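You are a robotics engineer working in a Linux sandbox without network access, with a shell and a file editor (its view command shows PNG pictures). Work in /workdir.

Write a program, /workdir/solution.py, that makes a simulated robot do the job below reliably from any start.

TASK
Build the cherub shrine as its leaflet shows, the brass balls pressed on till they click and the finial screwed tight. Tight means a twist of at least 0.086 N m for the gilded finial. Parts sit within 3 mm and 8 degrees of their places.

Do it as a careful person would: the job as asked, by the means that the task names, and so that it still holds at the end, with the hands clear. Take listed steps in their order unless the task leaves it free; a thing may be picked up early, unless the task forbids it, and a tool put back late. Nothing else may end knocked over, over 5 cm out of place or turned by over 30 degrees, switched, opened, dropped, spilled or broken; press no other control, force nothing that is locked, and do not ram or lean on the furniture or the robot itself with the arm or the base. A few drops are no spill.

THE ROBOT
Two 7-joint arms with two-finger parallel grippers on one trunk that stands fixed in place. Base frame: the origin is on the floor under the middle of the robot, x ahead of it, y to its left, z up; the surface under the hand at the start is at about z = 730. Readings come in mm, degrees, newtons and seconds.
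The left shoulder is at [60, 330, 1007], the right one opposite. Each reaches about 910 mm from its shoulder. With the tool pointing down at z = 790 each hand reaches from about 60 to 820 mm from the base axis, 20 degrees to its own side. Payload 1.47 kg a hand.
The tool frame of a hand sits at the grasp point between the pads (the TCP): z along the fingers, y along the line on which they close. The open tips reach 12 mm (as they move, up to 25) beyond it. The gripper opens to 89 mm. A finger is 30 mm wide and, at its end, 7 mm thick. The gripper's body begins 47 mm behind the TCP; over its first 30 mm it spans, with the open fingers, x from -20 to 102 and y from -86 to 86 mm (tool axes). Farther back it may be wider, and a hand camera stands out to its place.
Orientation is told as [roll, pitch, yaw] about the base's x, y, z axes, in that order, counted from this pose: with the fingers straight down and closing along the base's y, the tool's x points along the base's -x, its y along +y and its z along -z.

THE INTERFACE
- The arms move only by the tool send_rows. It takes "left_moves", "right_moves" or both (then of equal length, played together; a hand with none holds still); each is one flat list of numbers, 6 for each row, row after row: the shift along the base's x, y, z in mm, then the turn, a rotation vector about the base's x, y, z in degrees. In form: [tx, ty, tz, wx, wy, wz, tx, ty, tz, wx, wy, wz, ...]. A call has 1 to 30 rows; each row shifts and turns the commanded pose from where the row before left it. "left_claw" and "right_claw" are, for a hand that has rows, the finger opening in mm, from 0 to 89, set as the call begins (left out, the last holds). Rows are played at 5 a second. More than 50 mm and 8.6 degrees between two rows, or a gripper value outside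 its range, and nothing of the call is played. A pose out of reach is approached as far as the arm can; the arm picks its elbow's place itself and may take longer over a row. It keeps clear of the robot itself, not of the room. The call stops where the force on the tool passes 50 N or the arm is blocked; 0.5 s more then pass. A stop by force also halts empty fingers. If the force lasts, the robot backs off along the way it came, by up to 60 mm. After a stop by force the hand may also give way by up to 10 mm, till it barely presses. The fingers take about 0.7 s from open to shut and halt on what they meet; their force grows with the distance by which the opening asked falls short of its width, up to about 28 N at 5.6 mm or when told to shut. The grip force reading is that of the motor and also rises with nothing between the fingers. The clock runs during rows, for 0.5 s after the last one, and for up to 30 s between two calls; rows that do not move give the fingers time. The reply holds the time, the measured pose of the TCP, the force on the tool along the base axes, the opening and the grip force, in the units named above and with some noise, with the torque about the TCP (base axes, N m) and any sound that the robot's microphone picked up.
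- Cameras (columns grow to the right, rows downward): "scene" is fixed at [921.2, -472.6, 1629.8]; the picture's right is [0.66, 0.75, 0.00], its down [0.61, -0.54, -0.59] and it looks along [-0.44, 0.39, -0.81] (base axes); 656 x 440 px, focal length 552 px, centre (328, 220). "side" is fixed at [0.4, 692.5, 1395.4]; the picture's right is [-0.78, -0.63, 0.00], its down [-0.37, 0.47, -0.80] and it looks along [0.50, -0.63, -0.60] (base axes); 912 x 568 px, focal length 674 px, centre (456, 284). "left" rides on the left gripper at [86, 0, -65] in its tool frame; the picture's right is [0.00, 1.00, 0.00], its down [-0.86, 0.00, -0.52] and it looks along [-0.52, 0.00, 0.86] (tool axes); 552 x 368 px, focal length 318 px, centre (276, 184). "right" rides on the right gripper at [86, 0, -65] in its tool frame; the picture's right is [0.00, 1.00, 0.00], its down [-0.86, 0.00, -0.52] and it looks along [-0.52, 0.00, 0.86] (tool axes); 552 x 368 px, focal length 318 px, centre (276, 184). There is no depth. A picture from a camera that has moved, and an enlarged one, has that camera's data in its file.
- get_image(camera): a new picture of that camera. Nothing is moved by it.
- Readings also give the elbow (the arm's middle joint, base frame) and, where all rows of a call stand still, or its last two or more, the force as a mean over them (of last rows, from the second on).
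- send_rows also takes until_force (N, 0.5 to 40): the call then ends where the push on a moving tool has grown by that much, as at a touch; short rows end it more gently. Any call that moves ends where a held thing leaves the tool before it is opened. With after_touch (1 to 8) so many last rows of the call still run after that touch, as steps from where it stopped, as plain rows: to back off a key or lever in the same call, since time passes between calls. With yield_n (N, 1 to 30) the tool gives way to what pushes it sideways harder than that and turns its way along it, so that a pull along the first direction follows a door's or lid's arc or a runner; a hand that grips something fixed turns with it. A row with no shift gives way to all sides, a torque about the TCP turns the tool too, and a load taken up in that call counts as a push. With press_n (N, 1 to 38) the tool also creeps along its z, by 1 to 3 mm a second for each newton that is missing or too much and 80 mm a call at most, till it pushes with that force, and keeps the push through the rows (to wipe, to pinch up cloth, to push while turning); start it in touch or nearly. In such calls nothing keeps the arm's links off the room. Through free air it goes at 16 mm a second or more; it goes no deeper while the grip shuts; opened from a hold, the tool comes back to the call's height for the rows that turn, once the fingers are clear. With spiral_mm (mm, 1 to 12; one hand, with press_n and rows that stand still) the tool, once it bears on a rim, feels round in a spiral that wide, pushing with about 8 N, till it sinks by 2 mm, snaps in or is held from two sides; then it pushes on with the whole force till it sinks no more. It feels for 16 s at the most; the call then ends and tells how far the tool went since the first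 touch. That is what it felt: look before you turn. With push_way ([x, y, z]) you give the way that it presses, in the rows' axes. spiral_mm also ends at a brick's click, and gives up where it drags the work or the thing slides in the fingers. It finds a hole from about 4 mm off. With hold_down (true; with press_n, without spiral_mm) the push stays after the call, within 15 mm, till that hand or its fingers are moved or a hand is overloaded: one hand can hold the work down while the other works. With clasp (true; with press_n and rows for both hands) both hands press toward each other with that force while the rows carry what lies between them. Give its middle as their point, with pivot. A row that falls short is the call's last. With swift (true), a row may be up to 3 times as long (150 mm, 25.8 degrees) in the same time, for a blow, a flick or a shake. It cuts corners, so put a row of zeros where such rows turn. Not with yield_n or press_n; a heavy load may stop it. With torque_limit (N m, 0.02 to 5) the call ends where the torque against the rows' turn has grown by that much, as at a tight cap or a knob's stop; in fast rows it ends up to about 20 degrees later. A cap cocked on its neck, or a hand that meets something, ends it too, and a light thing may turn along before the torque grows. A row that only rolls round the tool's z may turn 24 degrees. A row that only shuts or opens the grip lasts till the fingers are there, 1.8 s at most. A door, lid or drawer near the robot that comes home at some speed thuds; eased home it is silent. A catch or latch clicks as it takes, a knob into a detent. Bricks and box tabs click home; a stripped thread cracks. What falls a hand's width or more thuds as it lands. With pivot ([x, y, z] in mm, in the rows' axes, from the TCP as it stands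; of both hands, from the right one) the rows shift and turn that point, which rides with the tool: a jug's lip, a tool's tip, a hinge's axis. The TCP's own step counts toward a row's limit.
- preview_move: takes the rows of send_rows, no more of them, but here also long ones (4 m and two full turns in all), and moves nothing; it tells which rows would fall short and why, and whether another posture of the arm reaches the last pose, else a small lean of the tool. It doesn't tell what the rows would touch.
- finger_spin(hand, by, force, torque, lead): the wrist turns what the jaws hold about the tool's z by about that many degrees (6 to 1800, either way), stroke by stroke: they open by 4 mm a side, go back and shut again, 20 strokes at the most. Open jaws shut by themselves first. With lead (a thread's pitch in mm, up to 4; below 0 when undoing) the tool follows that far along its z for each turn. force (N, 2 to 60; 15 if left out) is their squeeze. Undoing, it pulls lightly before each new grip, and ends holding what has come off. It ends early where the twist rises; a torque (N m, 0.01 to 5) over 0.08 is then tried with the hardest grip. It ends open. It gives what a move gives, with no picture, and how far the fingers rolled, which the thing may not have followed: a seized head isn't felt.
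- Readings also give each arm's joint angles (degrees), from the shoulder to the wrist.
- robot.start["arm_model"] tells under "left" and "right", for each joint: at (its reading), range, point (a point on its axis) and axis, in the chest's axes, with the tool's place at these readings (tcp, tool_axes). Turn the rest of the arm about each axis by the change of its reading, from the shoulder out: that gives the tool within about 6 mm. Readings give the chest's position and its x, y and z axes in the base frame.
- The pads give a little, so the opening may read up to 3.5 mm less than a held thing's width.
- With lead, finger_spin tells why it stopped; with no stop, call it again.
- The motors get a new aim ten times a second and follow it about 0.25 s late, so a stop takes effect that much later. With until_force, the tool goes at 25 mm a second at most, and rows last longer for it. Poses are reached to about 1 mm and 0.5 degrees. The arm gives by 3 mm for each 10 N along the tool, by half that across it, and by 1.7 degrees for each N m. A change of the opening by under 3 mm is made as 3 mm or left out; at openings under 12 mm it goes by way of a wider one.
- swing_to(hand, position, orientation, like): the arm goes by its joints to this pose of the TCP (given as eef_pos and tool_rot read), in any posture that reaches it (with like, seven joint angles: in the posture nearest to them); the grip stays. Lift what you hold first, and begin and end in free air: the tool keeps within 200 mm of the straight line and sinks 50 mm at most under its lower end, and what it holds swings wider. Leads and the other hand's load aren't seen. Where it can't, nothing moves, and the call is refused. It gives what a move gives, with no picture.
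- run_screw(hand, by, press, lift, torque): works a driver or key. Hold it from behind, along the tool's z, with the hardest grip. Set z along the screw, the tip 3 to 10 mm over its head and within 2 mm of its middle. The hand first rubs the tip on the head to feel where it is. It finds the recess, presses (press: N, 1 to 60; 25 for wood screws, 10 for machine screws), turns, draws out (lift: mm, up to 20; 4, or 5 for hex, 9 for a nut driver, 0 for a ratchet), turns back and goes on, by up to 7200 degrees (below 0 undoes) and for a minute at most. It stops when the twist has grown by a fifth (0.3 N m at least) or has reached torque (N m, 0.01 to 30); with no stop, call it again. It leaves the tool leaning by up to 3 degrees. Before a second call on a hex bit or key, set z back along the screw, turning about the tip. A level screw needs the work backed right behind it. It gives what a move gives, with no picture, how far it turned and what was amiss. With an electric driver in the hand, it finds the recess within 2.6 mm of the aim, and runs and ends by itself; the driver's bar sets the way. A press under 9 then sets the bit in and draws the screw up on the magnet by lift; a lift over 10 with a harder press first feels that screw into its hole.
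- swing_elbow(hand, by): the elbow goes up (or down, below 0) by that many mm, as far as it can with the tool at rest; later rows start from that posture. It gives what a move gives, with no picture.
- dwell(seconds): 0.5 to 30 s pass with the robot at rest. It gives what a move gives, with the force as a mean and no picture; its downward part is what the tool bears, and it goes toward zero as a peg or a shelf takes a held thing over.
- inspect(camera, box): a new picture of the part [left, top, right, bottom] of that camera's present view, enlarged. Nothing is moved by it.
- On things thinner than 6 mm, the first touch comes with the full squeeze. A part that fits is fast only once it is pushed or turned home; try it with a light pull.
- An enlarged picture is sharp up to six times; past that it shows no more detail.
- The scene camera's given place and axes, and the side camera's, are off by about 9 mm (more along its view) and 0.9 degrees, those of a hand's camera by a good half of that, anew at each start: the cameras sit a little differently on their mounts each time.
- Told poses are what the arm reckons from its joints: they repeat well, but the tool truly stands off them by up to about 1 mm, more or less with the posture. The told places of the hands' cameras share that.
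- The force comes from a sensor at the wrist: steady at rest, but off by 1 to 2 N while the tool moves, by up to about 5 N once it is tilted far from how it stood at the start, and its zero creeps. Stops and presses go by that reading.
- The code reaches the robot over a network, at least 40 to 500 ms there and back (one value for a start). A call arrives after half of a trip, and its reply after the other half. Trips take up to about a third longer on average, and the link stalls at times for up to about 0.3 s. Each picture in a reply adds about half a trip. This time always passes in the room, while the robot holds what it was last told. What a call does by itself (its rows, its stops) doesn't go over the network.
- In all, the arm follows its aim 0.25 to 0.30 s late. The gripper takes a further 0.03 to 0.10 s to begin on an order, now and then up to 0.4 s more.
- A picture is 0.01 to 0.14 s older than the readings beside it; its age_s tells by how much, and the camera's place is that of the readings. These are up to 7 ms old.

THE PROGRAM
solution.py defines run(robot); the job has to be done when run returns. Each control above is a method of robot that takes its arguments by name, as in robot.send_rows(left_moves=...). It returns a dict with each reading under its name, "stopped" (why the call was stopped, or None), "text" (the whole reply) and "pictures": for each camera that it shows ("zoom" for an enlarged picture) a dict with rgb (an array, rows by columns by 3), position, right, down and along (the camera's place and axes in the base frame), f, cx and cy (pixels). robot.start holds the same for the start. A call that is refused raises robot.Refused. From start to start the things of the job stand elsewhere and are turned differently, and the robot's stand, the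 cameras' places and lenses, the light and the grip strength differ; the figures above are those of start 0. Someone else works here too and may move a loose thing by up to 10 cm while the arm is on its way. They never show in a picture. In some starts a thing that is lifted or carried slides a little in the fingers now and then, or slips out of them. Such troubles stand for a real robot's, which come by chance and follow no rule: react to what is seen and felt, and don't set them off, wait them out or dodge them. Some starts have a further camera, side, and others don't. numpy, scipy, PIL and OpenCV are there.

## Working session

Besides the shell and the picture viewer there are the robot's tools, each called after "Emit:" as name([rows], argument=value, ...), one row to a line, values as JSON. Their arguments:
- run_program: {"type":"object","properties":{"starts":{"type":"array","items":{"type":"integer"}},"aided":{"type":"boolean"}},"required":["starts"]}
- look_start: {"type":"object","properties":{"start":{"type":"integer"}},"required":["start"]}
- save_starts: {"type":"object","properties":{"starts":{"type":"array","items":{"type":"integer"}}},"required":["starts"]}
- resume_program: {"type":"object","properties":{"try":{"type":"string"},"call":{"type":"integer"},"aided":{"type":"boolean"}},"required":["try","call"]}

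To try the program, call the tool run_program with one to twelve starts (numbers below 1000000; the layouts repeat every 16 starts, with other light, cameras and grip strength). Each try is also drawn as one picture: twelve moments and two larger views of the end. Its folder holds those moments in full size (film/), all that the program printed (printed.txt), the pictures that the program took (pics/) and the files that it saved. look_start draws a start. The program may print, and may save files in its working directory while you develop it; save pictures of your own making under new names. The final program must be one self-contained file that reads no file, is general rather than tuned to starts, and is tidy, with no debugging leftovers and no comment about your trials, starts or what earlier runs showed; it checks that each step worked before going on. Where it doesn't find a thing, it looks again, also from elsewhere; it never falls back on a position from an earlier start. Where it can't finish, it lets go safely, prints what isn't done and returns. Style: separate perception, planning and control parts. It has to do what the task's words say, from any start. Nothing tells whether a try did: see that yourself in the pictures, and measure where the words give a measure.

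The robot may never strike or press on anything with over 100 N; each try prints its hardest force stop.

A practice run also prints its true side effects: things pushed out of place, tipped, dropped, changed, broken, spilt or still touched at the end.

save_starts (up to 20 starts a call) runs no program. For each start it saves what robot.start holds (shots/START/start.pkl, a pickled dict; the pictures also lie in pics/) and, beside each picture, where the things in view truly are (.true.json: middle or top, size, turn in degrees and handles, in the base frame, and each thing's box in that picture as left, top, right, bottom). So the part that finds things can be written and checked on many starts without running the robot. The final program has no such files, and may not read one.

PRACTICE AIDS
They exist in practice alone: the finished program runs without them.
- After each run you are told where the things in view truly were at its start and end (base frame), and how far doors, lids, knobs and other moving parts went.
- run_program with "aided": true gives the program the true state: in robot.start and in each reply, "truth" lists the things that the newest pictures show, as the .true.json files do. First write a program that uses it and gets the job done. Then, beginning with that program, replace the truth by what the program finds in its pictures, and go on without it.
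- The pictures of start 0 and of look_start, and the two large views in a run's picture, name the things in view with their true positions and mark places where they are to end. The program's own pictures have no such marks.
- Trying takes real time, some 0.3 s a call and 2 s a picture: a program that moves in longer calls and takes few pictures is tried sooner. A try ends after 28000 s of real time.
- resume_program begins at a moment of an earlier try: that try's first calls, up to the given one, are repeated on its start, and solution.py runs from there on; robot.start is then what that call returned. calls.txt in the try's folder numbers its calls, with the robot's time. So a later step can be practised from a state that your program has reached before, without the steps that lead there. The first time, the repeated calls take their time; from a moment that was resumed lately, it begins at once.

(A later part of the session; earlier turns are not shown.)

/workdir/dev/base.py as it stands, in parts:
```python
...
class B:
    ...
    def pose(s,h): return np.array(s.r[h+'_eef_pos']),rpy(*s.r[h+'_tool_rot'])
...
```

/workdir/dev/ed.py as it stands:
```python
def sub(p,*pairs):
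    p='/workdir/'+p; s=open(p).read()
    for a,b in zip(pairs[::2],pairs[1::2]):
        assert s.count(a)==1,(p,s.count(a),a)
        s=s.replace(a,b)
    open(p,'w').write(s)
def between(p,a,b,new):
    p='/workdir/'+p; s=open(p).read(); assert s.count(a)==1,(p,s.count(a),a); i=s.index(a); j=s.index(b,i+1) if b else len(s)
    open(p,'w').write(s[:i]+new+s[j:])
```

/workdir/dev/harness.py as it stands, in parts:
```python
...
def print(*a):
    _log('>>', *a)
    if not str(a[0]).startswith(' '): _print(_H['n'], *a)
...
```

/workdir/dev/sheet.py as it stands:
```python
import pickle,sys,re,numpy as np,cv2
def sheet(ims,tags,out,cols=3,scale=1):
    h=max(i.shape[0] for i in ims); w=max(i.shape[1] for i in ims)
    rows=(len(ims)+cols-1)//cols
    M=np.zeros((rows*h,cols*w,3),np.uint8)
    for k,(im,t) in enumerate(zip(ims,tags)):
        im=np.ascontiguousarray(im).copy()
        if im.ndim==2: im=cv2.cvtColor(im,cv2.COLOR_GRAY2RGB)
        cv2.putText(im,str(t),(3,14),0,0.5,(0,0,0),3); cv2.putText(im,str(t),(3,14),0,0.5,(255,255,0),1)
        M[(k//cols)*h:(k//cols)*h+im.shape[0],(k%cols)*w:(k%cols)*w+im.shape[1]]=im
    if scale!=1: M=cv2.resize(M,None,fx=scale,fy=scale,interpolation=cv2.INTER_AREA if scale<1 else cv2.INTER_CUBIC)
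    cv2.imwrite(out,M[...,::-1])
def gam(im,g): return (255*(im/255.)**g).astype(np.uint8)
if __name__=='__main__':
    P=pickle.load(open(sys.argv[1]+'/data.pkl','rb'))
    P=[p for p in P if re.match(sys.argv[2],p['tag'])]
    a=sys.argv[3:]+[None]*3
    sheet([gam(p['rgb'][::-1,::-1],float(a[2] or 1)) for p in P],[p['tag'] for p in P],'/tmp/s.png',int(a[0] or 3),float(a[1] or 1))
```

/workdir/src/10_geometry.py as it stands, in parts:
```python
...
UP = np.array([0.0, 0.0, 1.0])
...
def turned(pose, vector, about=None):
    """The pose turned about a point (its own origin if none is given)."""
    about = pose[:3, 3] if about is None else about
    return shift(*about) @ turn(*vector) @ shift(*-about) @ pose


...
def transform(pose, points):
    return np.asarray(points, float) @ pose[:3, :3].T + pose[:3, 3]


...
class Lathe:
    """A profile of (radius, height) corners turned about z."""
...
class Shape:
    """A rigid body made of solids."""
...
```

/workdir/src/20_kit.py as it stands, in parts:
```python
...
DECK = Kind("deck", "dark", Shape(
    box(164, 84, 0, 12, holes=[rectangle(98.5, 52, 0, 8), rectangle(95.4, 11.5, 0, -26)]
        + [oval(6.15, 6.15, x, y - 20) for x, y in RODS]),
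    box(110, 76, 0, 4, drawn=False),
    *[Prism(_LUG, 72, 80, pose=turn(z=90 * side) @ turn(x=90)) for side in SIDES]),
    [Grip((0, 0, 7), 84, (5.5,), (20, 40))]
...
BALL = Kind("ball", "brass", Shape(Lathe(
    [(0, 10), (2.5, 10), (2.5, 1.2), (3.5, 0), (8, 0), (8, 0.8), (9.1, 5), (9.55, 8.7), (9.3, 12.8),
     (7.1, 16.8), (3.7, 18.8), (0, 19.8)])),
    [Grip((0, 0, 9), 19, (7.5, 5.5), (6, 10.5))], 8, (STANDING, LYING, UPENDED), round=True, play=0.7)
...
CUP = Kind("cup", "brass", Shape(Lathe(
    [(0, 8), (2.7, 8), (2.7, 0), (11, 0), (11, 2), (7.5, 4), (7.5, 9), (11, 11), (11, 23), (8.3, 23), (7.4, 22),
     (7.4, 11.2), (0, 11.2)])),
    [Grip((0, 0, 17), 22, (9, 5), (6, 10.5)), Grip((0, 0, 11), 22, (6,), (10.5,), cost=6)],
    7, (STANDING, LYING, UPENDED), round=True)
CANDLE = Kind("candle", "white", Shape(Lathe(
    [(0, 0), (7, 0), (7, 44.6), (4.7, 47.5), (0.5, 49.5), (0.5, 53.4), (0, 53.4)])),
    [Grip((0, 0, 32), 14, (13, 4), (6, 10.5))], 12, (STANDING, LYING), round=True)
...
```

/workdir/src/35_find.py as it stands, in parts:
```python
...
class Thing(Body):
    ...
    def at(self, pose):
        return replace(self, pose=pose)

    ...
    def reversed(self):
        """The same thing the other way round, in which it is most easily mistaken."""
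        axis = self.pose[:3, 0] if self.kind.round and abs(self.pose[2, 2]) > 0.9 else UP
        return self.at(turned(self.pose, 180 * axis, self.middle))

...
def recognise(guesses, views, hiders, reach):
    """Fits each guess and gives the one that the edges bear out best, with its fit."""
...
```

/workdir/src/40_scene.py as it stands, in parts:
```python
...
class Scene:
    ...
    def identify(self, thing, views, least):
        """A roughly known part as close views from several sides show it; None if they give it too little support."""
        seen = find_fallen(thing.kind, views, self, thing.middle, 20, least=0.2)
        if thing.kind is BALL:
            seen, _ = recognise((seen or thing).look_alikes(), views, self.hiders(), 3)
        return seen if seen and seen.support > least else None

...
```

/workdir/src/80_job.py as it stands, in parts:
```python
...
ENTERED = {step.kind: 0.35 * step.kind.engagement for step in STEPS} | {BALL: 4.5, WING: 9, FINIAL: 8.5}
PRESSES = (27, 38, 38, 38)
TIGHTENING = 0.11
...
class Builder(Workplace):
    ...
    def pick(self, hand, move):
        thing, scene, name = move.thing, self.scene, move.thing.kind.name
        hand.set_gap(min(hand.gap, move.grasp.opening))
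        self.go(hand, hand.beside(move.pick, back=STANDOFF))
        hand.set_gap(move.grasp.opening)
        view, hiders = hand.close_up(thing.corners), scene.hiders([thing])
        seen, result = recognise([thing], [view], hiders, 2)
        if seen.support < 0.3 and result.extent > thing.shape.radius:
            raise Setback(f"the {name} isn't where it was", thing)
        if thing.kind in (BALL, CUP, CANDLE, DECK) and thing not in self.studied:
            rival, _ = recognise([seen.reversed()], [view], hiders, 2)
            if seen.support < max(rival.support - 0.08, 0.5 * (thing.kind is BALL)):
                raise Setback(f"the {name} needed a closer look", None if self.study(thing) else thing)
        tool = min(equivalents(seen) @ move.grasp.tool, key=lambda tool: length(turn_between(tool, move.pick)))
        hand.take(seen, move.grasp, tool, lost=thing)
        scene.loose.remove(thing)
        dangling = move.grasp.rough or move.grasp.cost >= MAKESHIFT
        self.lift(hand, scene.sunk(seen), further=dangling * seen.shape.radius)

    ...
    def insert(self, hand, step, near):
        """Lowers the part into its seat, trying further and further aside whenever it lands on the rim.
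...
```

```bash
cd /workdir; cat dev/lib.py; cat dev/harness.py; cat dev/x4.py; cat dev/t_stock.py; cat dev/mk.sh; cat dev/rs.sh
```

```text
import glob,sys,pickle,time,os
sys.path.insert(0,'/workdir/dev')
for _f in sorted(glob.glob('/workdir/src/*.py')): exec(compile(open(_f).read(),_f,'exec'))
exec(compile(open('/workdir/dev/harness.py').read(),'harness','exec')); print=_print; ld=_load; dump=_dump; desc=_desc; ovl=_draw
from sheet import sheet,gam
np.set_printoptions(precision=2,suppress=True,linewidth=170)
def rectify(p,T,xr,yr,s,g=0.6,tick=10):
    X,Y=np.meshgrid(np.arange(xr[0],xr[1],1/s),np.arange(yr[1],yr[0],-1/s))
    W=transform(inverse(p['T'])@T,np.stack([X,Y,0*X],-1))
    uv=W[...,:2]/W[...,2:]*p['f']+[p['cx']-.5,p['cy']-.5]
    im=gam(cv2.remap(p['rgb'],uv.astype('f'),None,cv2.INTER_CUBIC),g); o=im.copy()
    for x in range(-1000,1000,tick):
        if xr[0]<x<xr[1]:
            u=int(round((x-xr[0])*s)); o[:,u]=(255,0,0) if x==0 else (0,255,255)
            if x%(2*tick)==0: cv2.putText(im,str(x),(u-8,im.shape[0]-3),0,.35,(255,0,0),1)
        if yr[0]<x<yr[1]:
            v=int(round((yr[1]-x)*s)); o[v]=(255,0,0) if x==0 else (0,255,255)
            if x%(2*tick)==0: cv2.putText(im,str(x),(0,v+3),0,.35,(255,0,0),1)
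    return cv2.addWeighted(im,.8,o,.2,0)
def told(p):
    T=np.eye(4); T[:3]=np.column_stack([p[k] for k in("right","down","along","position")]); return T
def vec(T): return np.r_[T[:3,3],turn_between(np.eye(4),T)]
def mat(x): return shift(*x[:3])@turn(*x[3:])
def load(s): return pickle.load(open(glob.glob(f'/workdir/runs/00[67]_start{s}/data.pkl')[0],'rb'))
def mkview(p,mount):
    T=told(p)@inverse(CAMERA); T[:3,3]=p['read'][p['cam']+'_eef_pos']
    v=View(p,T@mount,fingers(p['read'][p['cam']+'_finger_gap'],T)); v.tool=T; v.tag=p['tag']; v.cam=p['cam']; return v

def survey_data(s):
    M=pickle.load(open('/workdir/dev/mounts.pkl','rb')); D=load(s); V=[mkview(p,M[s,p['cam']]) for p in D['pics']]
    cast={v.cam:colour_cast(v) for v in V if v.tag=='over'}
    for v in V: v.cast=cast[v.cam]; v.doubt=.6
    return D,V
def rundir(a): return sorted(glob.glob('/workdir/runs/*'+a if '_' in str(a) else f'/workdir/runs/*_start{a}'))[-1]
def ldf(run,pat,sub='fits'): return ld(sorted(glob.glob(f'{rundir(run)}/{sub}/*{pat}*.pkl'))[0])
def zoom(view,point,mm,bodies=(),hiders=(),g=.5,size=500):
    """crop of about mm width round a 3D point, with the bodies' edges dotted"""
    c=view.project(np.array(point,float)); k=size/(mm/view.pixel_size(np.array(point,float))); o=size/2-k*c
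    im=cv2.warpAffine(gam(view.rgb,g),np.c_[k*np.eye(2),o],(size,size),flags=cv2.INTER_CUBIC)
    for b,col in zip(bodies,[(255,0,0),(0,255,0),(0,90,255),(255,255,0)]*9):
        t=Trace(b,view,[h for h in (*hiders,*bodies) if h is not b],1500)
        for u in np.round(view.project(transform(b.pose,t.points))*k+o).astype(int):
            if 0<=u[0]<size and 0<=u[1]<size: im[u[1],u[0]]=col
    return im
def show(ims,cols=3,scale=1,tags=None): sheet(ims,tags or range(len(ims)),'/tmp/s.png',cols,scale)
def trace_find():
    """print every recognise() made by find()"""
    def rec(g,v,h,r):
        t,res=_recognise(g,v,h,r); top=_sys._getframe(1).f_locals.get('top',0)
        print('   try top %.2f'%top,desc(g[0]),len(g),'views',len(v),'->',desc(t),'ext %.0f'%res.extent); return t,res
    globals()['recognise']=rec
def truth(s):
    import json
    out={}
    for f in glob.glob(f'/workdir/shots/{s%16}/pics/*.true.json'):
        d=json.load(open(f))
        for t in (d if isinstance(d,list) else d['things']): out[str(t.get('centre'))]=t
    return list(out.values())

# ======================= development harness (not part of the final program) =======================
import pickle, time, os, traceback, functools, io
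np.set_printoptions(precision=2, suppress=True, linewidth=200)
def _vec(T): return np.r_[T[:3,3], turn_between(np.eye(4), T)]
class _P(pickle.Pickler):
    def persistent_id(self, o):
        if isinstance(o, _Proxy): return 'ROBOT'
        return _IDS.get(id(o))
class _U(pickle.Unpickler):
    def persistent_load(self, k): return _H.get('robot') if k == 'ROBOT' else eval(k, globals())
def _dump(o, f):
    with open(f, 'wb') as h: _P(h).dump(o)
def _load(f): return _U(open(f, 'rb')).load()
_H = dict(n=0, k=0, t0=time.time())
_IDS = {}
for _n, _o in list(globals().items()):
    if isinstance(_o, (Kind, Shape)) or isinstance(_o, type) and _o.__module__ == Kind.__module__: _IDS[id(_o)] = _n
    if isinstance(_o, Kind): _IDS[id(_o.shape)] = _n + '.shape'
for _n, _o in enumerate(STEPS): _IDS[id(_o)] = f'STEPS[{_n}]'
def _log(*a):
    with open('log.txt', 'a') as f: _print(*a, file=f)
import builtins; _print = builtins.print
def print(*a):
    _log('>>', *a)
    if not str(a[0]).startswith(' '): _print(_H['n'], *a)
def _track(r):
    for t in r.get('truth') or []:
        if 'centre' not in t: continue
        known = _H.setdefault('seen', {}).setdefault(t['name'], []); m = np.array(t['centre'])
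        if all(length(m - k) > 8 for k in known):
            known.append(m); _log('  TRUE', t['name'], m, t.get('yaw'), t.get('tilt'), len(known))
    _H['truth'] = r.get('truth')
class _Proxy:
    def __init__(s, r): _track(r.start); s.r = r; s.start = r.start; s.Refused = r.Refused
    def __getattr__(s, name):
        def f(**k):
            side = k.get('hand') or k.get('camera') or ('left' if 'left_moves' in k else 'right' if 'right_moves' in k else _H.get('side', 'left')); _H['side'] = side
            d = {a.replace(side + '_', ''): (f"{len(v)//6}x{np.reshape(v, (-1, 6)).sum(0).round(1).tolist()}" if a.endswith('moves') else np.round(v, 1).tolist() if not isinstance(v, (str, bool)) else v) for a, v in k.items() if a not in ('like', 'hand', 'camera')}
            _H['n'] += 1
            try: r = getattr(s.r, name)(**k)
            except s.Refused as e: _log(_H['n'], name, d, 'REFUSED', e); raise
            if side + '_eef_pos' in r:
                extra = ' '.join(l for l in r['text'].split('\n') if not l.startswith(('time_s', 'left_', 'right_', 'chest', 'left joints', 'right joints'))).replace('the force on the tool changed by as much as was asked', 'TOUCH').split('; the commanded pose')[0]
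                g = lambda n: str(r.get(side + '_' + n)).replace(', ', ' ')
                _log(_H['n'], 't%.0f/%.0f' % (r['time_s'], time.time() - _H['t0']), side[0], name, '' if name in ('dwell', 'swing_to') else str(d).replace("'", '').replace(', ', ' '), '->', g('eef_pos'), g('tool_rot'), 'F' + g('force'), 'g' + g('finger_gap'), 'T' + g('wrist_torque') if r.get('stopped') or 'press_n' in k else '', extra)
                _H['t'] = r['time_s']
            else: _log(_H['n'], side[0], name, d)
            if name in ('get_image', 'inspect'): _track(r)
            return r
        return f
def _draw(view, body, hiders, size=(400, 300)):
    im = (255 * (view.rgb / 255.) ** .7).astype(np.uint8)
    uv = view.project(body.corners); lo, hi = np.clip([uv.min(0), uv.max(0)], 0, im.shape[1::-1])
    k = min(np.array(size) / (hi - lo + 30)); o = np.array(size) / 2 - k * (lo + hi) / 2
    im = cv2.warpAffine(im, np.c_[k * np.eye(2), o], size, flags=cv2.INTER_CUBIC)
    t = Trace(body, view, hiders, 500); t.search(body.pose, .25)
    for u, q in zip(np.round(view.project(t.origins) * k + o).astype(int), t.support(body.pose)):
        if 0 <= u[0] < size[0] and 0 <= u[1] < size[1]: im[u[1], u[0]] = (0, 90, 255) if q > .4 else (255, 0, 0)
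    return im
def _note(tag, body, result, views, hiders, args):
    _H['k'] += 1; os.makedirs('fits', exist_ok=True); name = f"fits/{_H['n']:04d}_{_H['k']:03d}_{tag}_{body.kind.name.split()[-1]}"
    d = np.r_[transform(result.pose, body.shape.middle) - body.middle, turn_between(body.pose, result.pose)]
    _log('  FIT', name[5:], 'sup %.2f ext %.0f' % (result.support, result.extent), 'moved', d.round(2))
    if views: cv2.imwrite(name + '.png', _draw(views[-1], Body(body.shape, result.pose), hiders)[..., ::-1])
    _dump(args, name + '.pkl')
_fit, _recognise = fit, recognise
import sys as _sys
def fit(body, views, slack, reach, hiders=(), **k):
    r = _fit(body, views, slack, reach, hiders, **k); who = _sys._getframe(1).f_code.co_name
    if 'robot' in _H and who != 'fitted' and not _H.get('quiet') and hasattr(body, 'kind'): _note(who, body, r, views, hiders, (body, views, slack, reach, hiders, k, r))
    return r
def recognise(guesses, views, hiders, reach):
    t, r = _recognise(guesses, views, hiders, reach); who = _sys._getframe(1).f_code.co_name
    if 'robot' in _H and who != 'find': _note(who, guesses[0], r, views, hiders, (guesses, views, hiders, reach))
    return t, r
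def _wrap(cls, name, before=None, after=None):
    f = getattr(cls, name)
    @functools.wraps(f)
    def g(*a, **k):
        if 'robot' not in _H: return f(*a, **k)
        if before: before(*a, **k)
        t = time.process_time(); r = f(*a, **k)
        if after: after(r, time.process_time() - t, *a, **k)
        return r
    setattr(cls, name, g)
def _ck(tag):
    def f(*a, **k):
        os.makedirs('ck', exist_ok=True); _dump(a, f"ck/{_H['n']:04d}_{tag}.pkl"); _log('CK', _H['n'], tag, *[x.kind.name for x in a if isinstance(x, Step)])
    return f
def _desc(t): return f"{t.kind.name} {t.middle.round().astype(int).tolist()} up{t.pose[2,2]:.1f} s{t.support:.2f}"
for _n in ('do', 'seat', 'insert', 'screw_on', 'recover', 'check_seat'): _wrap(Builder, _n, _ck(_n))
_wrap(Scene, 'take_stock', _ck('stock'), lambda r, t, s, v, c, rad: _log('STOCK %.1fs' % t, {k.name: n for k, n in s.surplus().items() if n}, '; '.join(_desc(x) for x in s.shrine[:1] + s.loose if length((x.middle - c)[:2]) < rad)))
_wrap(Builder, 'pick', lambda b, h, m: _log('MOVE', m.arm.side, _desc(m.thing), '->', m.goal.middle.round(), 'cost %.1f' % m.cost, 'w', m.grasp.width, 'lean', angle_between(m.pick[:3, 2], -UP).round(), angle_between(m.place[:3, 2], -UP).round()))
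_wrap(Builder, 'peck', None, lambda r, t, b, h, home, *a, **k: _log('>> peck', h.held.kind.name, 'IN' if r < ENTERED[h.held.kind] else 'rim', h.way_to(home).round(2)))
_find_fallen = find_fallen
def find_fallen(kind, views, scene, centre, radius, least):
    _H['quiet'] = 1; t = _find_fallen(kind, views, scene, centre, radius, least); _H['quiet'] = 0
    if 'robot' in _H:
        _ck('fallen')(kind, views, scene, centre, radius, least); _log('>> fallen r%d' % radius, t and _desc(t))
        if t: _note('fallen', t, Fit(t.pose, t.support, 0), views, scene.hiders(), None)
    return t
_run = run
def run(robot):
    _H['robot'] = robot = _Proxy(robot); t0 = time.time()
    try: (_resume if '_resume' in globals() else _run)(robot)
    except Exception: _print(_H['n'], traceback.format_exc()[-700:]); _log(traceback.format_exc())
    _print('calls', _H['n'], 'robot s', _H.get('t'), 'real %.0f cpu %.0f' % (time.time() - t0, time.process_time()))

MOST_SETBACKS = 7
_ODDS = {PANEL:1, WING:1, MEDALLION:1, DECK:.7, CASE:.4, COG:.8, FINIAL:.5, LEG:.15, BALL:.15, CUP:.35, CANDLE:.35}
def _resume(robot):
    rng = np.random.default_rng(int(robot.start['pictures']['left']['rgb'].sum()))
    b = Builder(robot); decided = set(); swing = Hand.swing
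    def dropping(h, goal):
        n = len(b.scene.shrine) if b.scene else 0
        if h.held and n not in decided and h.held.kind is STEPS[n].kind:
            decided.add(n)
            if rng.random() < _ODDS[h.held.kind]:
                way = h.way_to(goal); d = length(way[:3]) + 1e-6; f = min(rng.uniform(.15, .9), rng.uniform(20, 170) / d)
                q0 = h.reading('joint angles'); q = q0 + f * (h.arm.postures(goal[None])[0][0] - q0)
                swing(h, h.arm.tools(q[None])[0]); held, h.held = h.held, None
                print('INJECT', n, held.kind.name, h.tool[:3, 3].round())
                h.play([[*way[:3] / d * min(8, .03 * d), 0, 0, 0]] * 3, min(h.gap + 7, 89)); h.set_gap(0); h.held = held; h.settle()
        swing(h, goal)
    Hand.swing = dropping
    b.get_ready()
    while len(b.scene.shrine) < len(STEPS):
        b.vain_hunts = 2 * bool(b.scene.shrine); b.build(); n = len(b.scene.shrine)
        if n < len(STEPS):
            print('SKIP', n)
            if STEPS[n].kind in (PLINTH, LEG, DECK, CASE): break
            b.finish(); b.accept(b.scene.seat(STEPS[n]))
    b.finish(); print(b.faults)
from lib import *
SS=[int(a) for a in sys.argv[1:]] or range(16,32)
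for s in SS:
    D,V=survey_data(s); t0=time.time()
    sc=find_bench([v for v in V if v.tag=='over'],[v for v in V if v.tag=='fing60'])
    sc.take_stock([v for v in V if v.tag[:2]=='sv'],sc.board.middle,800)
    print(s,'%.0f'%(time.time()-t0),{k.name:n for k,n in sc.surplus().items() if n},[desc(t) for t in sc.loose if t.kind is FINIAL or t.support<.42])
    dump(sc,f'/workdir/dev/sc{s}.pkl')
#!/bin/bash
# mk.sh [final | extra.py ...]
cd /workdir
python3 - "$@" <<'P'
import glob,sys
s='\n\n'.join(open(f).read().strip('\n')+'\n' for f in sorted(glob.glob('src/*.py')))
if sys.argv[1:]!=['final']: s+=''.join(open(f).read() for f in ['dev/harness.py']+sys.argv[1:])
open('solution.py','w').write(s); compile(s,'solution.py','exec')
P
#!/bin/bash
# rs.sh RUN CKPREFIX [last step count]
cd /workdir; f=$(ls /workdir/runs/$1/ck/$2* | head -1)
cat > dev/x1.py <<P

def _resume(robot):
    b = _load('$f')[0]; b.vain_hunts = 0; b.studied = set(); b.strayed = getattr(b, "strayed", set()); b.setbacks = 0
    $4
    class Done(Exception): pass
    accept = Builder.accept
    def stop(s, part):
        accept(s, part)
        if len(s.scene.shrine) >= ${3:-99}: raise Done
    Builder.accept = stop
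    try: b.build()
    except Done: pass
    b.finish(); print(len(b.scene.shrine), b.faults)
P
dev/mk.sh dev/x1.py; echo $f
```

```bash
cd /workdir/dev; cat > /tmp/x.py <<'E'
from lib import *
import lib
R=lib._recognise
fs=sorted(glob.glob('/workdir/runs/046*/fits/*pick_candle.pkl'))
models={'old':[(0, 0), (7, 0), (7, 44.6), (4.7, 47.5), (0.5, 49.5), (0.5, 53.4), (0, 53.4)],
'ch':[(0, 0), (6.2, 0), (7,1.1), (7, 44.6), (4.7, 47.5), (0.5, 49.5), (0.5, 53.4), (0, 53.4)],
'ch2':[(0, 0), (6.4, 0), (7,.9), (7, 44.6), (4.7, 47.5), (0.5, 49.5), (0.5, 53.4), (0, 53.4)]}
shapes={k:Shape(Lathe(v)) for k,v in models.items()}
seen=set()
for f in fs:
    g,v,h,r=ld(f); key=f.split('/')[3][4:]+'/'+os.path.basename(f)[:4]
    if key in seen: continue
    seen.add(key); t=g[0]; out=[]
    for k,s in shapes.items():
        a=replace(t,shape=s); a,ra=R([a],v,h,2)
        axis=a.pose[:3,0] if abs(a.pose[2,2])>.9 else UP
        best=0
        for z in (24,):
            b=a.at(turned(a.pose,180*axis,transform(a.pose,(0,0,z)))); b,rb=R([b],v,h,2); best=max(best,b.support)
        out.append('%s %.2f/%.2f %+.2f'%(k,a.support,best,a.support-best))
    print(key,'up%.1f'%t.pose[2,2],' | '.join(out))
E
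python3 - < /tmp/x.py
```

```text
start23/4254 up1.0 old 0.83/0.55 +0.28 | ch 0.72/0.58 +0.14 | ch2 0.72/0.61 +0.11
start23/4279 up0.0 old 0.84/0.65 +0.19 | ch 0.84/0.63 +0.21 | ch2 0.84/0.63 +0.21
start23/4316 up-0.0 old 0.67/0.68 -0.02 | ch 0.71/0.75 -0.04 | ch2 0.71/0.72 -0.01
start23/4361 up1.0 old 0.54/0.56 -0.02 | ch 0.53/0.70 -0.17 | ch2 0.55/0.69 -0.14
start27/1038 up1.0 old 0.62/0.51 +0.12 | ch 0.69/0.56 +0.14 | ch2 0.69/0.56 +0.14
start27/1062 up1.0 old 0.68/0.58 +0.10 | ch 0.75/0.64 +0.11 | ch2 0.74/0.63 +0.12
start29/1065 up1.0 old 0.75/0.65 +0.09 | ch 0.75/0.66 +0.10 | ch2 0.77/0.66 +0.11
start29/1090 up1.0 old 0.65/0.46 +0.20 | ch 0.65/0.53 +0.12 | ch2 0.67/0.50 +0.16
```

```bash
cd /workdir/dev; sed -i "s/^models=.*/models={'nowick':[(0, 0), (6.2, 0), (7,1.1), (7, 44.6), (4.7, 47.5), (0, 48.6)],/" /tmp/x.py; python3 - < /tmp/x.py; ls /workdir/runs/046_start23/ck | tail -30; ls /workdir/runs/046_start23/fits | grep -i candle | head -40
```

```text
start23/4254 up1.0 nowick 0.75/0.59 +0.17 | ch 0.72/0.58 +0.14 | ch2 0.72/0.61 +0.11
start23/4279 up0.0 nowick 0.85/0.64 +0.21 | ch 0.84/0.63 +0.21 | ch2 0.84/0.63 +0.21
start23/4316 up-0.0 nowick 0.77/0.73 +0.04 | ch 0.71/0.75 -0.04 | ch2 0.71/0.72 -0.01
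start23/4361 up1.0 nowick 0.62/0.71 -0.09 | ch 0.53/0.70 -0.17 | ch2 0.55/0.69 -0.14
start27/1038 up1.0 nowick 0.68/0.57 +0.11 | ch 0.69/0.56 +0.14 | ch2 0.69/0.56 +0.14
start27/1062 up1.0 nowick 0.78/0.62 +0.16 | ch 0.75/0.64 +0.11 | ch2 0.74/0.63 +0.12
start29/1065 up1.0 nowick 0.79/0.66 +0.13 | ch 0.75/0.66 +0.10 | ch2 0.77/0.66 +0.11
start29/1090 up1.0 nowick 0.68/0.52 +0.16 | ch 0.65/0.53 +0.12 | ch2 0.67/0.50 +0.16
0943_179_is_gone_candle.png
1036_190_is_gone_candle.pkl
1036_190_is_gone_candle.png
1139_225_is_gone_candle.png
1566_284_is_gone_candle.pkl
1566_284_is_gone_candle.png
1566_285_is_gone_candle.pkl
1566_285_is_gone_candle.png
1701_294_is_gone_candle.pkl
1701_294_is_gone_candle.png
1701_295_is_gone_candle.pkl
1701_295_is_gone_candle.png
1795_305_is_gone_candle.pkl
1795_305_is_gone_candle.png
1795_306_is_gone_candle.pkl
1795_306_is_gone_candle.png
1807_309_is_gone_candle.pkl
1807_309_is_gone_candle.png
1829_313_is_gone_candle.pkl
1829_313_is_gone_candle.png
1997_326_is_gone_candle.pkl
1997_326_is_gone_candle.png
1997_327_is_gone_candle.pkl
1997_327_is_gone_candle.png
2083_333_is_gone_candle.png
2083_334_is_gone_candle.png
2177_344_is_gone_candle.pkl
2177_344_is_gone_candle.png
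2177_345_is_gone_candle.pkl
2177_345_is_gone_candle.png
2191_348_is_gone_candle.pkl
2191_348_is_gone_candle.png
2212_352_is_gone_candle.pkl
2212_352_is_gone_candle.png
2416_367_is_gone_candle.pkl
2416_367_is_gone_candle.png
2416_368_is_gone_candle.pkl
2416_368_is_gone_candle.png
2571_378_is_gone_candle.pkl
2571_378_is_gone_candle.pngls: cannot access '/workdir/runs/046_start23/ck': No such file or directory
```

```bash
cd /workdir; python3 - <<'E'
import sys; sys.path.insert(0,'dev')
from ed import *
sub('src/20_kit.py',"[(0, 0), (7, 0), (7, 44.6), (4.7, 47.5)","[(0, 0), (6.2, 0), (7, 1.1), (7, 44.6), (4.7, 47.5)")
sub('src/35_find.py',"        return self.at(turned(self.pose, 180 * axis, self.middle))",
"""        middle = self.middle - 2.7 * self.pose[:3, 2] * (self.kind is CANDLE)  # The wick doesn't count.
        return self.at(turned(self.pose, 180 * axis, middle))""")
sub('src/40_scene.py',"        if thing.kind is BALL:\n            seen, _","        if thing.kind in (BALL, CANDLE):\n            seen, _")
sub('src/80_job.py',"""        if thing.kind in (BALL, CUP, CANDLE, DECK) and thing not in self.studied:
            rival, _ = recognise([seen.reversed()], [view], hiders, 2)
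            if seen.support < max(rival.support - 0.08, 0.5 * (thing.kind is BALL)):""",
"""        if thing.kind in LEAST_LEAD and thing not in self.studied:
            rival, _ = recognise([seen.reversed()], [view], hiders, 2)
            if seen.support < max(rival.support + LEAST_LEAD[thing.kind], 0.5 * (thing.kind is BALL)):""",
"PRESSES = (","LEAST_LEAD = {BALL: -0.08, CUP: -0.08, DECK: -0.08, CANDLE: 0.05}  # In support, over the same part reversed.\nPRESSES = (")
E
cd dev; ls ../runs/046_start23/fits | grep -i "fallen_candle" ; ls ../runs/*/ck 2>/dev/null | grep -c fallen; time python3 t_stock.py 16 17 18 19 20 21 22 23 > /tmp/a.txt 2>&1 & cd /workdir/dev; python3 t_stock.py 24 25 26 27 28 29 30 31 > /tmp/b.txt 2>&1; wait; cat /tmp/a.txt /tmp/b.txt
```

```text
4311_593_fallen_candle.pkl
4311_593_fallen_candle.png
5
16 20 {} ['cog [618, 160, 748] up1.0 s0.34', 'finial [336, 57, 755] up-0.1 s0.40', 'leg [288, 326, 740] up-0.0 s0.42']
17 17 {} ['finial [524, 175, 755] up0.0 s0.44', 'cog [632, 160, 748] up1.0 s0.37']
18 23 {} ['cog [355, 244, 748] up1.0 s0.40', 'finial [514, 126, 755] up-0.0 s0.55']
19 46 {'ball': 1, 'candle': 3, 'medallion': 1} ['timer case [816, 343, 756] up0.1 s0.35', 'candle [416, -198, 768] up1.0 s0.33', 'finial [414, 98, 755] up0.0 s0.45', 'candle [1030, -310, 737] up-0.0 s0.40', 'candle [819, -244, 737] up-0.0 s0.41', 'cog [375, 282, 748] up1.0 s0.37', 'candle [650, -359, 737] up0.1 s0.40', 'candle [856, -249, 737] up0.1 s0.37', 'medallion [796, 407, 752] up1.0 s0.40']
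20 22 {} ['cog [790, 90, 748] up1.0 s0.38', 'finial [711, 312, 755] up0.0 s0.46']
21 21 {} ['finial [652, 319, 752] up-0.0 s0.49', 'cog [375, 177, 748] up1.0 s0.29']
22 22 {'leg': -1, 'cup': 1} ['cog [477, 315, 748] up1.0 s0.34', 'finial [345, 158, 755] up-0.0 s0.42', 'cup [347, 239, 754] up1.0 s0.42']
23 21 {} ['finial [231, -14, 739] up-0.5 s0.49', 'cog [590, -22, 748] up1.0 s0.40']
24 27 {} ['cog [508, 236, 748] up1.0 s0.31', 'finial [277, 236, 755] up-0.0 s0.43', 'cup [336, -301, 741] up0.1 s0.39']
25 23 {} ['finial [231, 165, 739] up-0.5 s0.49', 'cog [532, 322, 748] up1.0 s0.42']
26 19 {} ['finial [625, 70, 755] up0.1 s0.48', 'cog [590, 161, 748] up1.0 s0.39']
27 24 {} ['cog [563, 260, 748] up1.0 s0.38', 'finial [284, 125, 755] up-0.1 s0.50']
28 23 {} ['finial [471, 204, 755] up0.0 s0.45', 'cog [602, 266, 748] up1.0 s0.39']
29 20 {} ['candle [369, 24, 769] up1.0 s0.41', 'finial [349, 134, 756] up-0.0 s0.49', 'leg [299, 238, 741] up-0.0 s0.40', 'cog [634, 167, 748] up1.0 s0.37']
30 20 {} ['candle [532, -179, 768] up1.0 s0.41', 'finial [327, -161, 755] up0.0 s0.40', 'cog [611, 145, 748] up1.0 s0.33']
31 19 {'candle': 1} ['cog [639, 111, 748] up1.0 s0.41', 'finial [380, 296, 755] up0.0 s0.53', 'candle [849, 450, 737] up-0.0 s0.33']
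real	3m12.537s
user	3m10.702s
sys	0m1.298s
```

```bash
cd /workdir; cat src/55_grasp.py
```

```text
# ---------------------------------------------------------------------------
# Planning: grasps, and the moves that bring a part to its seat
# ---------------------------------------------------------------------------

TILTS = np.arange(-180, 180, 7.5)
STANDOFF = 70.0
LIFT = 30.0
REGRASP_COST = 25.0
BLIND_COST = 12.0
HANDOVER_COST = 200.0
HANDOVER_STANDOFF = 110.0
MEETINGS = shift(430, 0, 1080) @ [turn(*vector) for vector in Rotation.random(1500, 0).as_rotvec(degrees=True)]


@dataclass(eq=False)
class Grasp:
    """The tool's pose in a part's frame, and the width that it holds.

    In a `shallow` one the fingertips touch what the part lies on; in a `rough` one the part may turn.
    """

    tool: np.ndarray
    width: float
    cost: float
    shallow: bool = False
    rough: bool = False

    @property
    def opening(self):
        return min(self.width + 11, WIDEST)


def fitting(tools, width, kind):
    """Those of the tool's poses, in a part's frame, at which the open hand doesn't touch the part."""
    return tools[clearance(carried_balls(tools, hand_balls(width + 5)), [Body(kind.shape, np.eye(4))], 1) > 0.7]


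@lru_cache(maxsize=None)
def grasps_of(kind):
    grasps = []
    for grip in kind.grips:
        pads = [(0, depth) for depth in grip.depths] + [(side * aside, grip.depths[-1]) for aside in grip.asides for side in SIDES]
        for flip, (aside, depth) in itertools.product([0] if kind.round else [0, 180], pads):
            tools = (shift(*grip.centre) @ turn(*grip.turned) @ turn(z=flip) @ DOWN @ [turn(y=tilt) for tilt in TILTS]
                     @ shift(aside, 0, depth - tip_reach(grip.width)))
            cost = grip.cost + 0.4 * (grip.depths[0] - depth + abs(aside))
            grasps += [Grasp(tool, grip.width, cost, not depth) for tool in fitting(tools, grip.width, kind)]
    return grasps


def rough_grasps(part):
    """Grasps from above on a part's outline, whichever way that runs as the part lies."""
    grasps, marks, into_part = [], part.marks, inverse(equivalents(part)[0])
    for yaw in range(0, 360, 15):
        frame = shift(*part.middle[:2], marks[:, 2].min()) @ turn(z=yaw)
        points = transform(inverse(frame), marks)
        edges = points[:, 1].min(), points[:, 1].max()
        sides, width = [points[abs(points[:, 1] - edge) < 1] for edge in edges], round(edges[1] - edges[0])
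        start, end = max(side[:, 0].min() for side in sides), min(side[:, 0].max() for side in sides)
        height = max(min(side[:, 2].mean() for side in sides) - 6, points[:, 2].max() - 30, 1.5)
        if width > WIDEST - 5 or start - end > 32:
            continue
        for aside in (0, -9, 9):
            tools = [frame @ shift((start + end) / 2, np.mean(edges), height + (16 - aside * np.sign(tilt)) * abs(tilt) / 57)
                     @ DOWN @ turn(y=tilt) @ shift(aside, 0, -tip_reach(width)) for tilt in (0, -15, 15, -30, 30)]
            cost = 0.6 * abs(aside) + 1.5 * max(start - end, 0)
            grasps += [Grasp(tool, width, cost, points[:, 2].max() < 9, rough=True)
                       for tool in fitting(into_part @ tools, width, part.kind)]
    return grasps


def ranked(grasps, costs):
    """The possible grasps with their whole costs, the cheapest first."""
    pairs = [(cost + grasp.cost, grasp) for cost, grasp in zip(costs, grasps) if np.isfinite(cost)]
    return sorted(pairs, key=lambda pair: pair[0])


def equivalents(thing):
    """The poses that a part can be said to have, given its symmetry and the panel's play in a slot."""
    if thing.kind is PANEL:
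        return thing.pose @ [turned(np.eye(4), (lean, 0, 0), 100 * UP) for lean in (0, -2, 2)]
    if not thing.kind.round:
        return thing.pose[None]
    poses = []
    for pose in [thing.pose, thing.pose @ turned(np.eye(4), (180, 0, 0), thing.shape.middle)][:1 + thing.kind.reversible]:
        row, step = (0, 15) if abs(pose[2, 2]) > 0.9 else (2, 180)
        first = np.degrees(np.arctan2(pose[row, 1], pose[row, 0]))
        poses += [pose @ turn(z=first + spin) for spin in range(0, 360, step)]
    return np.array(poses)


def leanings(thing):
    """The poses in which a part can be let go so that it comes to rest as it does.

    A round part may lean on its rim, since it rights itself; the flat cog does so from far over.
    """
    if not thing.kind.round:
        return equivalents(thing)
    corners, most = thing.shape.corners, 24
    if abs(thing.pose[2, 2]) > 0.9:
        rim = corners[corners[:, 2] < 0.1, 0].max()
        most = min(most, 0.6 * np.degrees(np.arctan2(rim, thing.shape.middle[2])))
    under = np.r_[thing.middle[:2], thing.corners[:, 2].min()]
    poses = []
    for lean, drop in [(0, 0), (-most, 0), (most, 0)] + [(-62, 10), (62, 10)] * (thing.kind is COG):
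        for pose in equivalents(thing):
            pose = turned(pose, lean * pose[:3, 1], under)
            poses.append(shift(z=under[2] + drop - transform(pose, corners)[:, 2].min()) @ pose)
    return np.array(poses)


def robot_bodies(arm, arms):
    """What of the robot is in an arm's way while the other arm rests."""
    return [TRUNK] + [each.column for each in arms] + [each.parked for each in arms if each is not arm]


def strain(spare):
    """The cost of coming near the end of an arm's range."""
    return np.where(spare > 3, 60 / np.clip(spare, 3, 30) - 2, np.inf)


def access(arm, kind, grasps, poses, bodies, sunk):
    """For each grasp of a part: the least cost of the arm's holding it at one of the poses, and the tool's pose.

    The hand comes or goes along its fingers when empty. With the part it goes straight up or
    down, at least as far as the part is `sunk` into its seat.
    """
    askew = abs(abs(poses[:, 2, 2]) - abs(poses[0, 2, 2])) > 1e-4
    middle = transform(poses[0], kind.shape.middle)
    tools = poses @ np.array([grasp.tool for grasp in grasps])[:, None]
    openings = np.repeat([grasp.opening for grasp in grasps], tools.shape[1])
    flat = tools.reshape(-1, 4, 4)
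    lean = angle_between(flat[:, :3, 2], -UP)
    spares, rooms, stance = np.full(len(flat), 90.0), np.where(lean < 65, 8.0, 0), np.zeros((len(flat), 7))
    for back, up in ((0, 0), (STANDOFF, 0), (0, sunk + LIFT), (0, sunk + 3), (10, 0), (30, 0)):
        live = np.flatnonzero((rooms > 0.8) & (spares > 3))
        poses = shift(z=up) @ flat[live] @ shift(z=-back)
        if max(back, up - sunk) > 10:
            poses = arm.within_reach(poses)
        postures, spare = arm.postures(poses)
        if not back + up:
            stance[live] = postures
        spares[live] = np.minimum(spares[live], spare * (abs(postures - stance[live]).max(1) < 45))
        for opening in set(openings[live]):
            same = (openings[live] == opening) & (spares[live] > 3)
            balls = np.concatenate([carried_balls(poses[same], hand_balls(opening)), arm.balls(postures[same])], 1)
            room = clearance(balls, bodies, 8) if back + up else 8.0 * (clearance(balls, bodies, 1) > 0.8)
            rooms[live[same]] = np.minimum(rooms[live[same]], room)
    costs = np.where(rooms > 0.8, 0.1 * lean + strain(spares) + 24 / np.maximum(rooms, 0.8) - 3, np.inf)
    live = np.flatnonzero(np.isfinite(costs))
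    eyes = (flat[live] @ shift(z=-STANDOFF) @ CAMERA)[:, :3, 3]
    sights = middle + 0.6 * kind.shape.radius * unit(eyes - middle)
    costs[live] += BLIND_COST * np.any([body.hides(sights, eyes) for body in bodies], axis=0)
    costs = costs.reshape(tools.shape[:2]) + 3 * askew
    return costs.min(1), tools[range(len(tools)), costs.argmin(1)]


@dataclass
class Move:
    """One arm takes a part and leaves it as `goal`: set down, or `taken` over by the other hand."""

    cost: float
    arm: Arm
    thing: Thing
    goal: Thing
    grasp: Grasp
    pick: np.ndarray
    place: np.ndarray
    taken: Grasp = None


NO_MOVE = Move(np.inf, *[None] * 6)


def cheapest(moves):
    return min(moves, key=lambda move: move.cost, default=NO_MOVE)


def room_between(first, second):
    """The least room between two sets of balls."""
    return (length(first[:, None, :3] - second[:, :3]) - first[:, 3:] - second[:, 3]).min()


@lru_cache(maxsize=200)
def swept(grasp):
    """Balls that cover the open hand on the last of its way to a grasp."""
    return np.concatenate(carried_balls(grasp.tool @ [shift(z=-back) for back in (0, 12, 30)], hand_balls(grasp.opening)))


def meeting(scene, kind, grasps):
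    """The cost and the pose of the best way to hold a part in the air with a grasp for each arm."""
    if room_between(*map(swept, grasps.values())) < 4:
        return np.inf, None
    poses, costs, balls = MEETINGS @ shift(*-kind.shape.middle), 0, {}
    for arm, grasp in grasps.items():
        tools = poses @ grasp.tool
        (near, spare), (far, far_spare) = (arm.postures(tools @ shift(z=-back)) for back in (0, HANDOVER_STANDOFF))
        costs += strain((np.minimum(spare, far_spare) - 5) * (abs(far - near).max(1) < 45))
        costs += 0.001 * angle_between(tools[:, :3, 2], -UP) ** 2
        balls[arm] = arm.balls(near), carried_balls(tools, hand_balls(grasp.opening))
    for best in costs.argsort()[:np.isfinite(costs).sum()]:
        whole = {arm: np.r_[links[best], hand[best]] for arm, (links, hand) in balls.items()}
        if all(room_between(balls[arm][0][best], whole[other]) > 30
               and clearance(whole[arm][None], scene.bodies() + [TRUNK, arm.column, other.column], 26)[0] > 25
               for arm, other in itertools.permutations(grasps)):
            return costs[best], poses[best]
    return np.inf, None


def free_places(scene, thing, count):
    """Places on the board, apart from each other, with room to set a part down and take it again."""
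    margin = 0.7 * thing.shape.radius + 25
    axes = [np.arange(-half + margin, half - margin, 12) for half in BOARD.shape.high[:2]]
    places = transform(scene.board.pose, np.stack(np.meshgrid(*axes, 0), -1).reshape(-1, 3))
    others = scene.hiders([scene.board, thing])
    room = np.min([body.distance(places + 8 * UP, 1) for body in others], axis=0) - 0.8 * thing.shape.radius
    others += [scene.seat(step) for step in STEPS[len(scene.shrine):]]
    headroom = np.min([body.distance(places + 120 * UP, 1) for body in others], axis=0)
    merits = np.minimum(room, 50) + 0.4 * np.minimum(headroom, 150) - 0.08 * length(places[:, :2] - (470, 0))
    merits[room < 12] = -np.inf
    chosen = []
    while len(chosen) < count and np.isfinite(merits.max()):
        chosen.append(places[merits.argmax()])
        merits[length(places - chosen[-1]) < 110] = -np.inf
    return chosen


class Planner:
    """Finds the moves that bring a part of a kind to a seat, in the scene as it stands."""

    def __init__(self, scene, arms, kind, seat=None):
        self.scene, self.arms, self.kind, self.seat = scene, arms, kind, seat
        self.grasps, self._known = grasps_of(kind), {}

    def holding(self, holder, part, grasp):
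        """Takes note that an arm holds a part already."""
        self.grasps = [*self.grasps, grasp]
        for arm in self.arms:
            costs = np.full(len(self.grasps), np.inf)
            costs[-1] = 0 if arm is holder and not grasp.rough else np.inf
            self._known[arm, part, equivalents] = costs, [None] * len(costs)

    def _bodies(self, arm, part):
        return self.scene.bodies([part]) + robot_bodies(arm, self.arms)

    def _access(self, arm, part, thing, variants):
        if (arm, thing, variants) not in self._known:
            bodies, sunk = self._bodies(arm, part), self.scene.sunk(thing)
            costs, tools = access(arm, self.kind, self.grasps, variants(thing), bodies, sunk)
            if thing is self.seat:
                lean = angle_between(tools[:, :3, 2], -UP)
                costs += 0.012 * lean ** 2 + [MAKESHIFT * (grasp.cost >= MAKESHIFT) for grasp in self.grasps]
                off_axis = length((tools[:, :3, 3] - thing.middle)[:, :2])
                most = {FINIAL: 2, BALL: 16, CASE: 16}.get(self.kind, np.inf)
                costs[np.maximum(lean, off_axis) > most] = np.inf
            self._known[arm, thing, variants] = costs, tools
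        return self._known[arm, thing, variants]

    def move(self, part, start, goal):
        """The cheapest single move of a part from one pose to another."""
        moves = []
        for arm in self.arms:
            taking, picks = self._access(arm, part, start, equivalents)
            leaving, places = self._access(arm, part, goal, equivalents if goal is self.seat else leanings)
            costs = taking + leaving + [grasp.cost for grasp in self.grasps]
            best = costs.argmin()
            moves.append(Move(costs[best], arm, start, goal, self.grasps[best], picks[best], places[best]))
        return cheapest(moves)

    def _takeover(self, giver, part, grasp):
        """How the other arm can take a held part over for its seat: the cost, the part's pose and the new grasp."""
        if (giver, grasp) not in self._known:
            taker = next(arm for arm in self.arms if arm is not giver)
            options = [(np.inf, None, None)]
            for seating, taken in ranked(self.grasps, self._access(taker, part, self.seat, equivalents)[0])[:24]:
                if seating < min(option[0] for option in options) - 8:
                    cost, pose = meeting(self.scene, self.kind, {giver: grasp, taker: taken})
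                    options.append((seating + cost, pose, taken))
            self._known[giver, grasp] = min(options, key=lambda option: option[0])
        return self._known[giver, grasp]

    def handover(self, part, start):
        """The cheapest move of a part from a pose into the hand that is to seat it."""
        best = NO_MOVE
        for arm in self.arms:
            costs, picks = self._access(arm, part, start, equivalents)
            for taking, grasp in ranked(self.grasps, costs):
                if HANDOVER_COST + taking < best.cost - 20:
                    cost, pose, taken = self._takeover(arm, part, grasp)
                    if HANDOVER_COST + taking + cost < best.cost:
                        best = Move(HANDOVER_COST + taking + cost, arm, start, part.at(pose), grasp,
                                    picks[self.grasps.index(grasp)], pose @ grasp.tool, taken)
        return best

    def stopovers(self, part, rest):
        """The part as it could be set down on the way."""
        yaws = [0] if part.kind.round and rest == STANDING else range(0, 360, 45)
        return [part.at(shift(*place) @ turn(z=yaw) @ resting(part.kind, rest))
                for place in free_places(self.scene, part, 3) for yaw in yaws]

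    def move_aside(self, part, rests):
        """The cheapest move that leaves a part on a free place."""
        goals = [goal for rest in rests for goal in self.stopovers(part, rest)]
        return cheapest(self.move(part, part, goal) for goal in goals)

    def rough_pick(self, part):
        """The cheapest move that just lifts a part, held anyhow."""
        grasps, moves = rough_grasps(part), []
        for arm in self.arms if grasps else ():
            costs, picks = access(arm, self.kind, grasps, equivalents(part)[:1], self._bodies(arm, part), STAND_DEPTH)
            moves += [Move(cost + grasp.cost, arm, part, part, grasp, pick, pick)
                      for cost, grasp, pick in zip(costs, grasps, picks)]
        return cheapest(moves)

    def laying(self, arm, tool, held):
        """The tool's pose for leaving the held part on another free place, anyhow; None if there is none."""
        places = [place for place in free_places(self.scene, held, 4) if length(place[:2] - tool[:2, 3]) > 50]
        spots = np.array([shift(*place) @ turn(z=yaw) for place in places for yaw in range(0, 360, 30)])
        for attitude, height in itertools.product((tool, DOWN), (0, 8, 25)) if places else ():
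            part = held.at(attitude @ held.pose)
            poses = spots @ shift(*-part.middle[:2], height - part.corners[:, 2].min()) @ part.pose
            costs, tools = access(arm, self.kind, self.grasps[-1:], poses, self._bodies(arm, part), STAND_DEPTH)
            if np.isfinite(costs[0]):
                return tools[0]
        return None

    def first_move(self, parts):
        """The first move on the cheapest way of any of the parts to the seat, with the whole way's cost."""
        remaining = {self.seat: 0.0}

        def onward(part, start):
            moves = [self.move(part, start, goal) for goal, cost in remaining.items() if np.isfinite(cost)]
            best = cheapest(replace(move, cost=move.cost + remaining[move.goal]) for move in moves)
            if best.cost < HANDOVER_COST or part.kind.round:
                return best
            return cheapest([best, self.handover(part, start)])

        lying = LYING if self.kind.round or parts[0].pose[2, 1] > 0 else ON_ITS_BACK
        rests = [rest for rest in (STANDING, lying) if rest in self.kind.rests]
        for hops, rest in enumerate((*rests, None), 1):
            best = cheapest(onward(part, part) for part in parts)
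            if best.cost < hops * (REGRASP_COST + 8) or rest is None:
                return best
            remaining.update({stopover: REGRASP_COST + onward(best.thing, stopover).cost
                              for stopover in self.stopovers(best.thing, rest)})


def one_of_pair(scene, arms, pair):
    """Of two like parts for the next two steps, the one to use first so that the other can follow."""
    def cost_of(order):
        future, cost = copy.copy(scene), 0
        for part in order:
            seat = future.seat(STEPS[len(future.shrine)])
            cost += min(Planner(future, arms, seat.kind, seat).first_move([part]).cost, 2000 if part is order[0] else 1000)
            future.shrine, future.loose = [*future.shrine, seat], [each for each in future.loose if each is not part]
        return cost

    return min(pair, pair[::-1], key=cost_of)[0]


def tool_for(held, goal, near):
    """The tool's pose, close to `near`, that brings a part held in its frame to a goal."""
    if not held.kind.round:
        return goal.pose @ inverse(held.pose)
    tool = turned(near, turn_onto((near @ held.pose)[:3, 2], goal.pose[:3, 2]))
    return shift(*goal.middle - transform(tool, held.middle)) @ tool
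```

```bash
cd /workdir; mkdir -p /tmp/old && tar xzf bak/src_047.tgz -C /tmp/old; cd dev; sed 's#/workdir/src/#/tmp/old/src/#' lib.py > /tmp/old/lib.py; sed "s#dump(sc.*##" t_stock.py > /tmp/old/t_stock.py; cd /tmp/old; (python3 t_stock.py 19 31 & python3 t_stock.py 22 29; wait)
```

```text
22 22 {'leg': -1, 'cup': 1} ['cog [477, 315, 748] up1.0 s0.34', 'finial [345, 158, 755] up-0.0 s0.42', 'cup [347, 239, 754] up1.0 s0.42']
29 19 {} ['candle [369, 24, 769] up1.0 s0.39', 'finial [349, 134, 756] up-0.0 s0.49', 'leg [299, 238, 741] up-0.0 s0.40', 'cog [634, 167, 748] up1.0 s0.37']
19 44 {'ball': 1, 'candle': 5, 'medallion': 1} ['timer case [816, 343, 756] up0.1 s0.35', 'candle [415, -198, 769] up1.0 s0.39', 'finial [414, 98, 755] up0.0 s0.45', 'candle [1030, -310, 737] up0.0 s0.40', 'candle [819, -244, 737] up-0.0 s0.39', 'cog [375, 282, 748] up1.0 s0.37', 'candle [650, -359, 737] up0.1 s0.38', 'candle [989, -291, 737] up0.1 s0.30', 'candle [857, -250, 737] up0.1 s0.37', 'medallion [796, 407, 752] up1.0 s0.40']
31 18 {'candle': 1} ['cog [639, 111, 748] up1.0 s0.41', 'finial [380, 296, 755] up0.0 s0.53', 'candle [849, 450, 737] up-0.0 s0.34']
```

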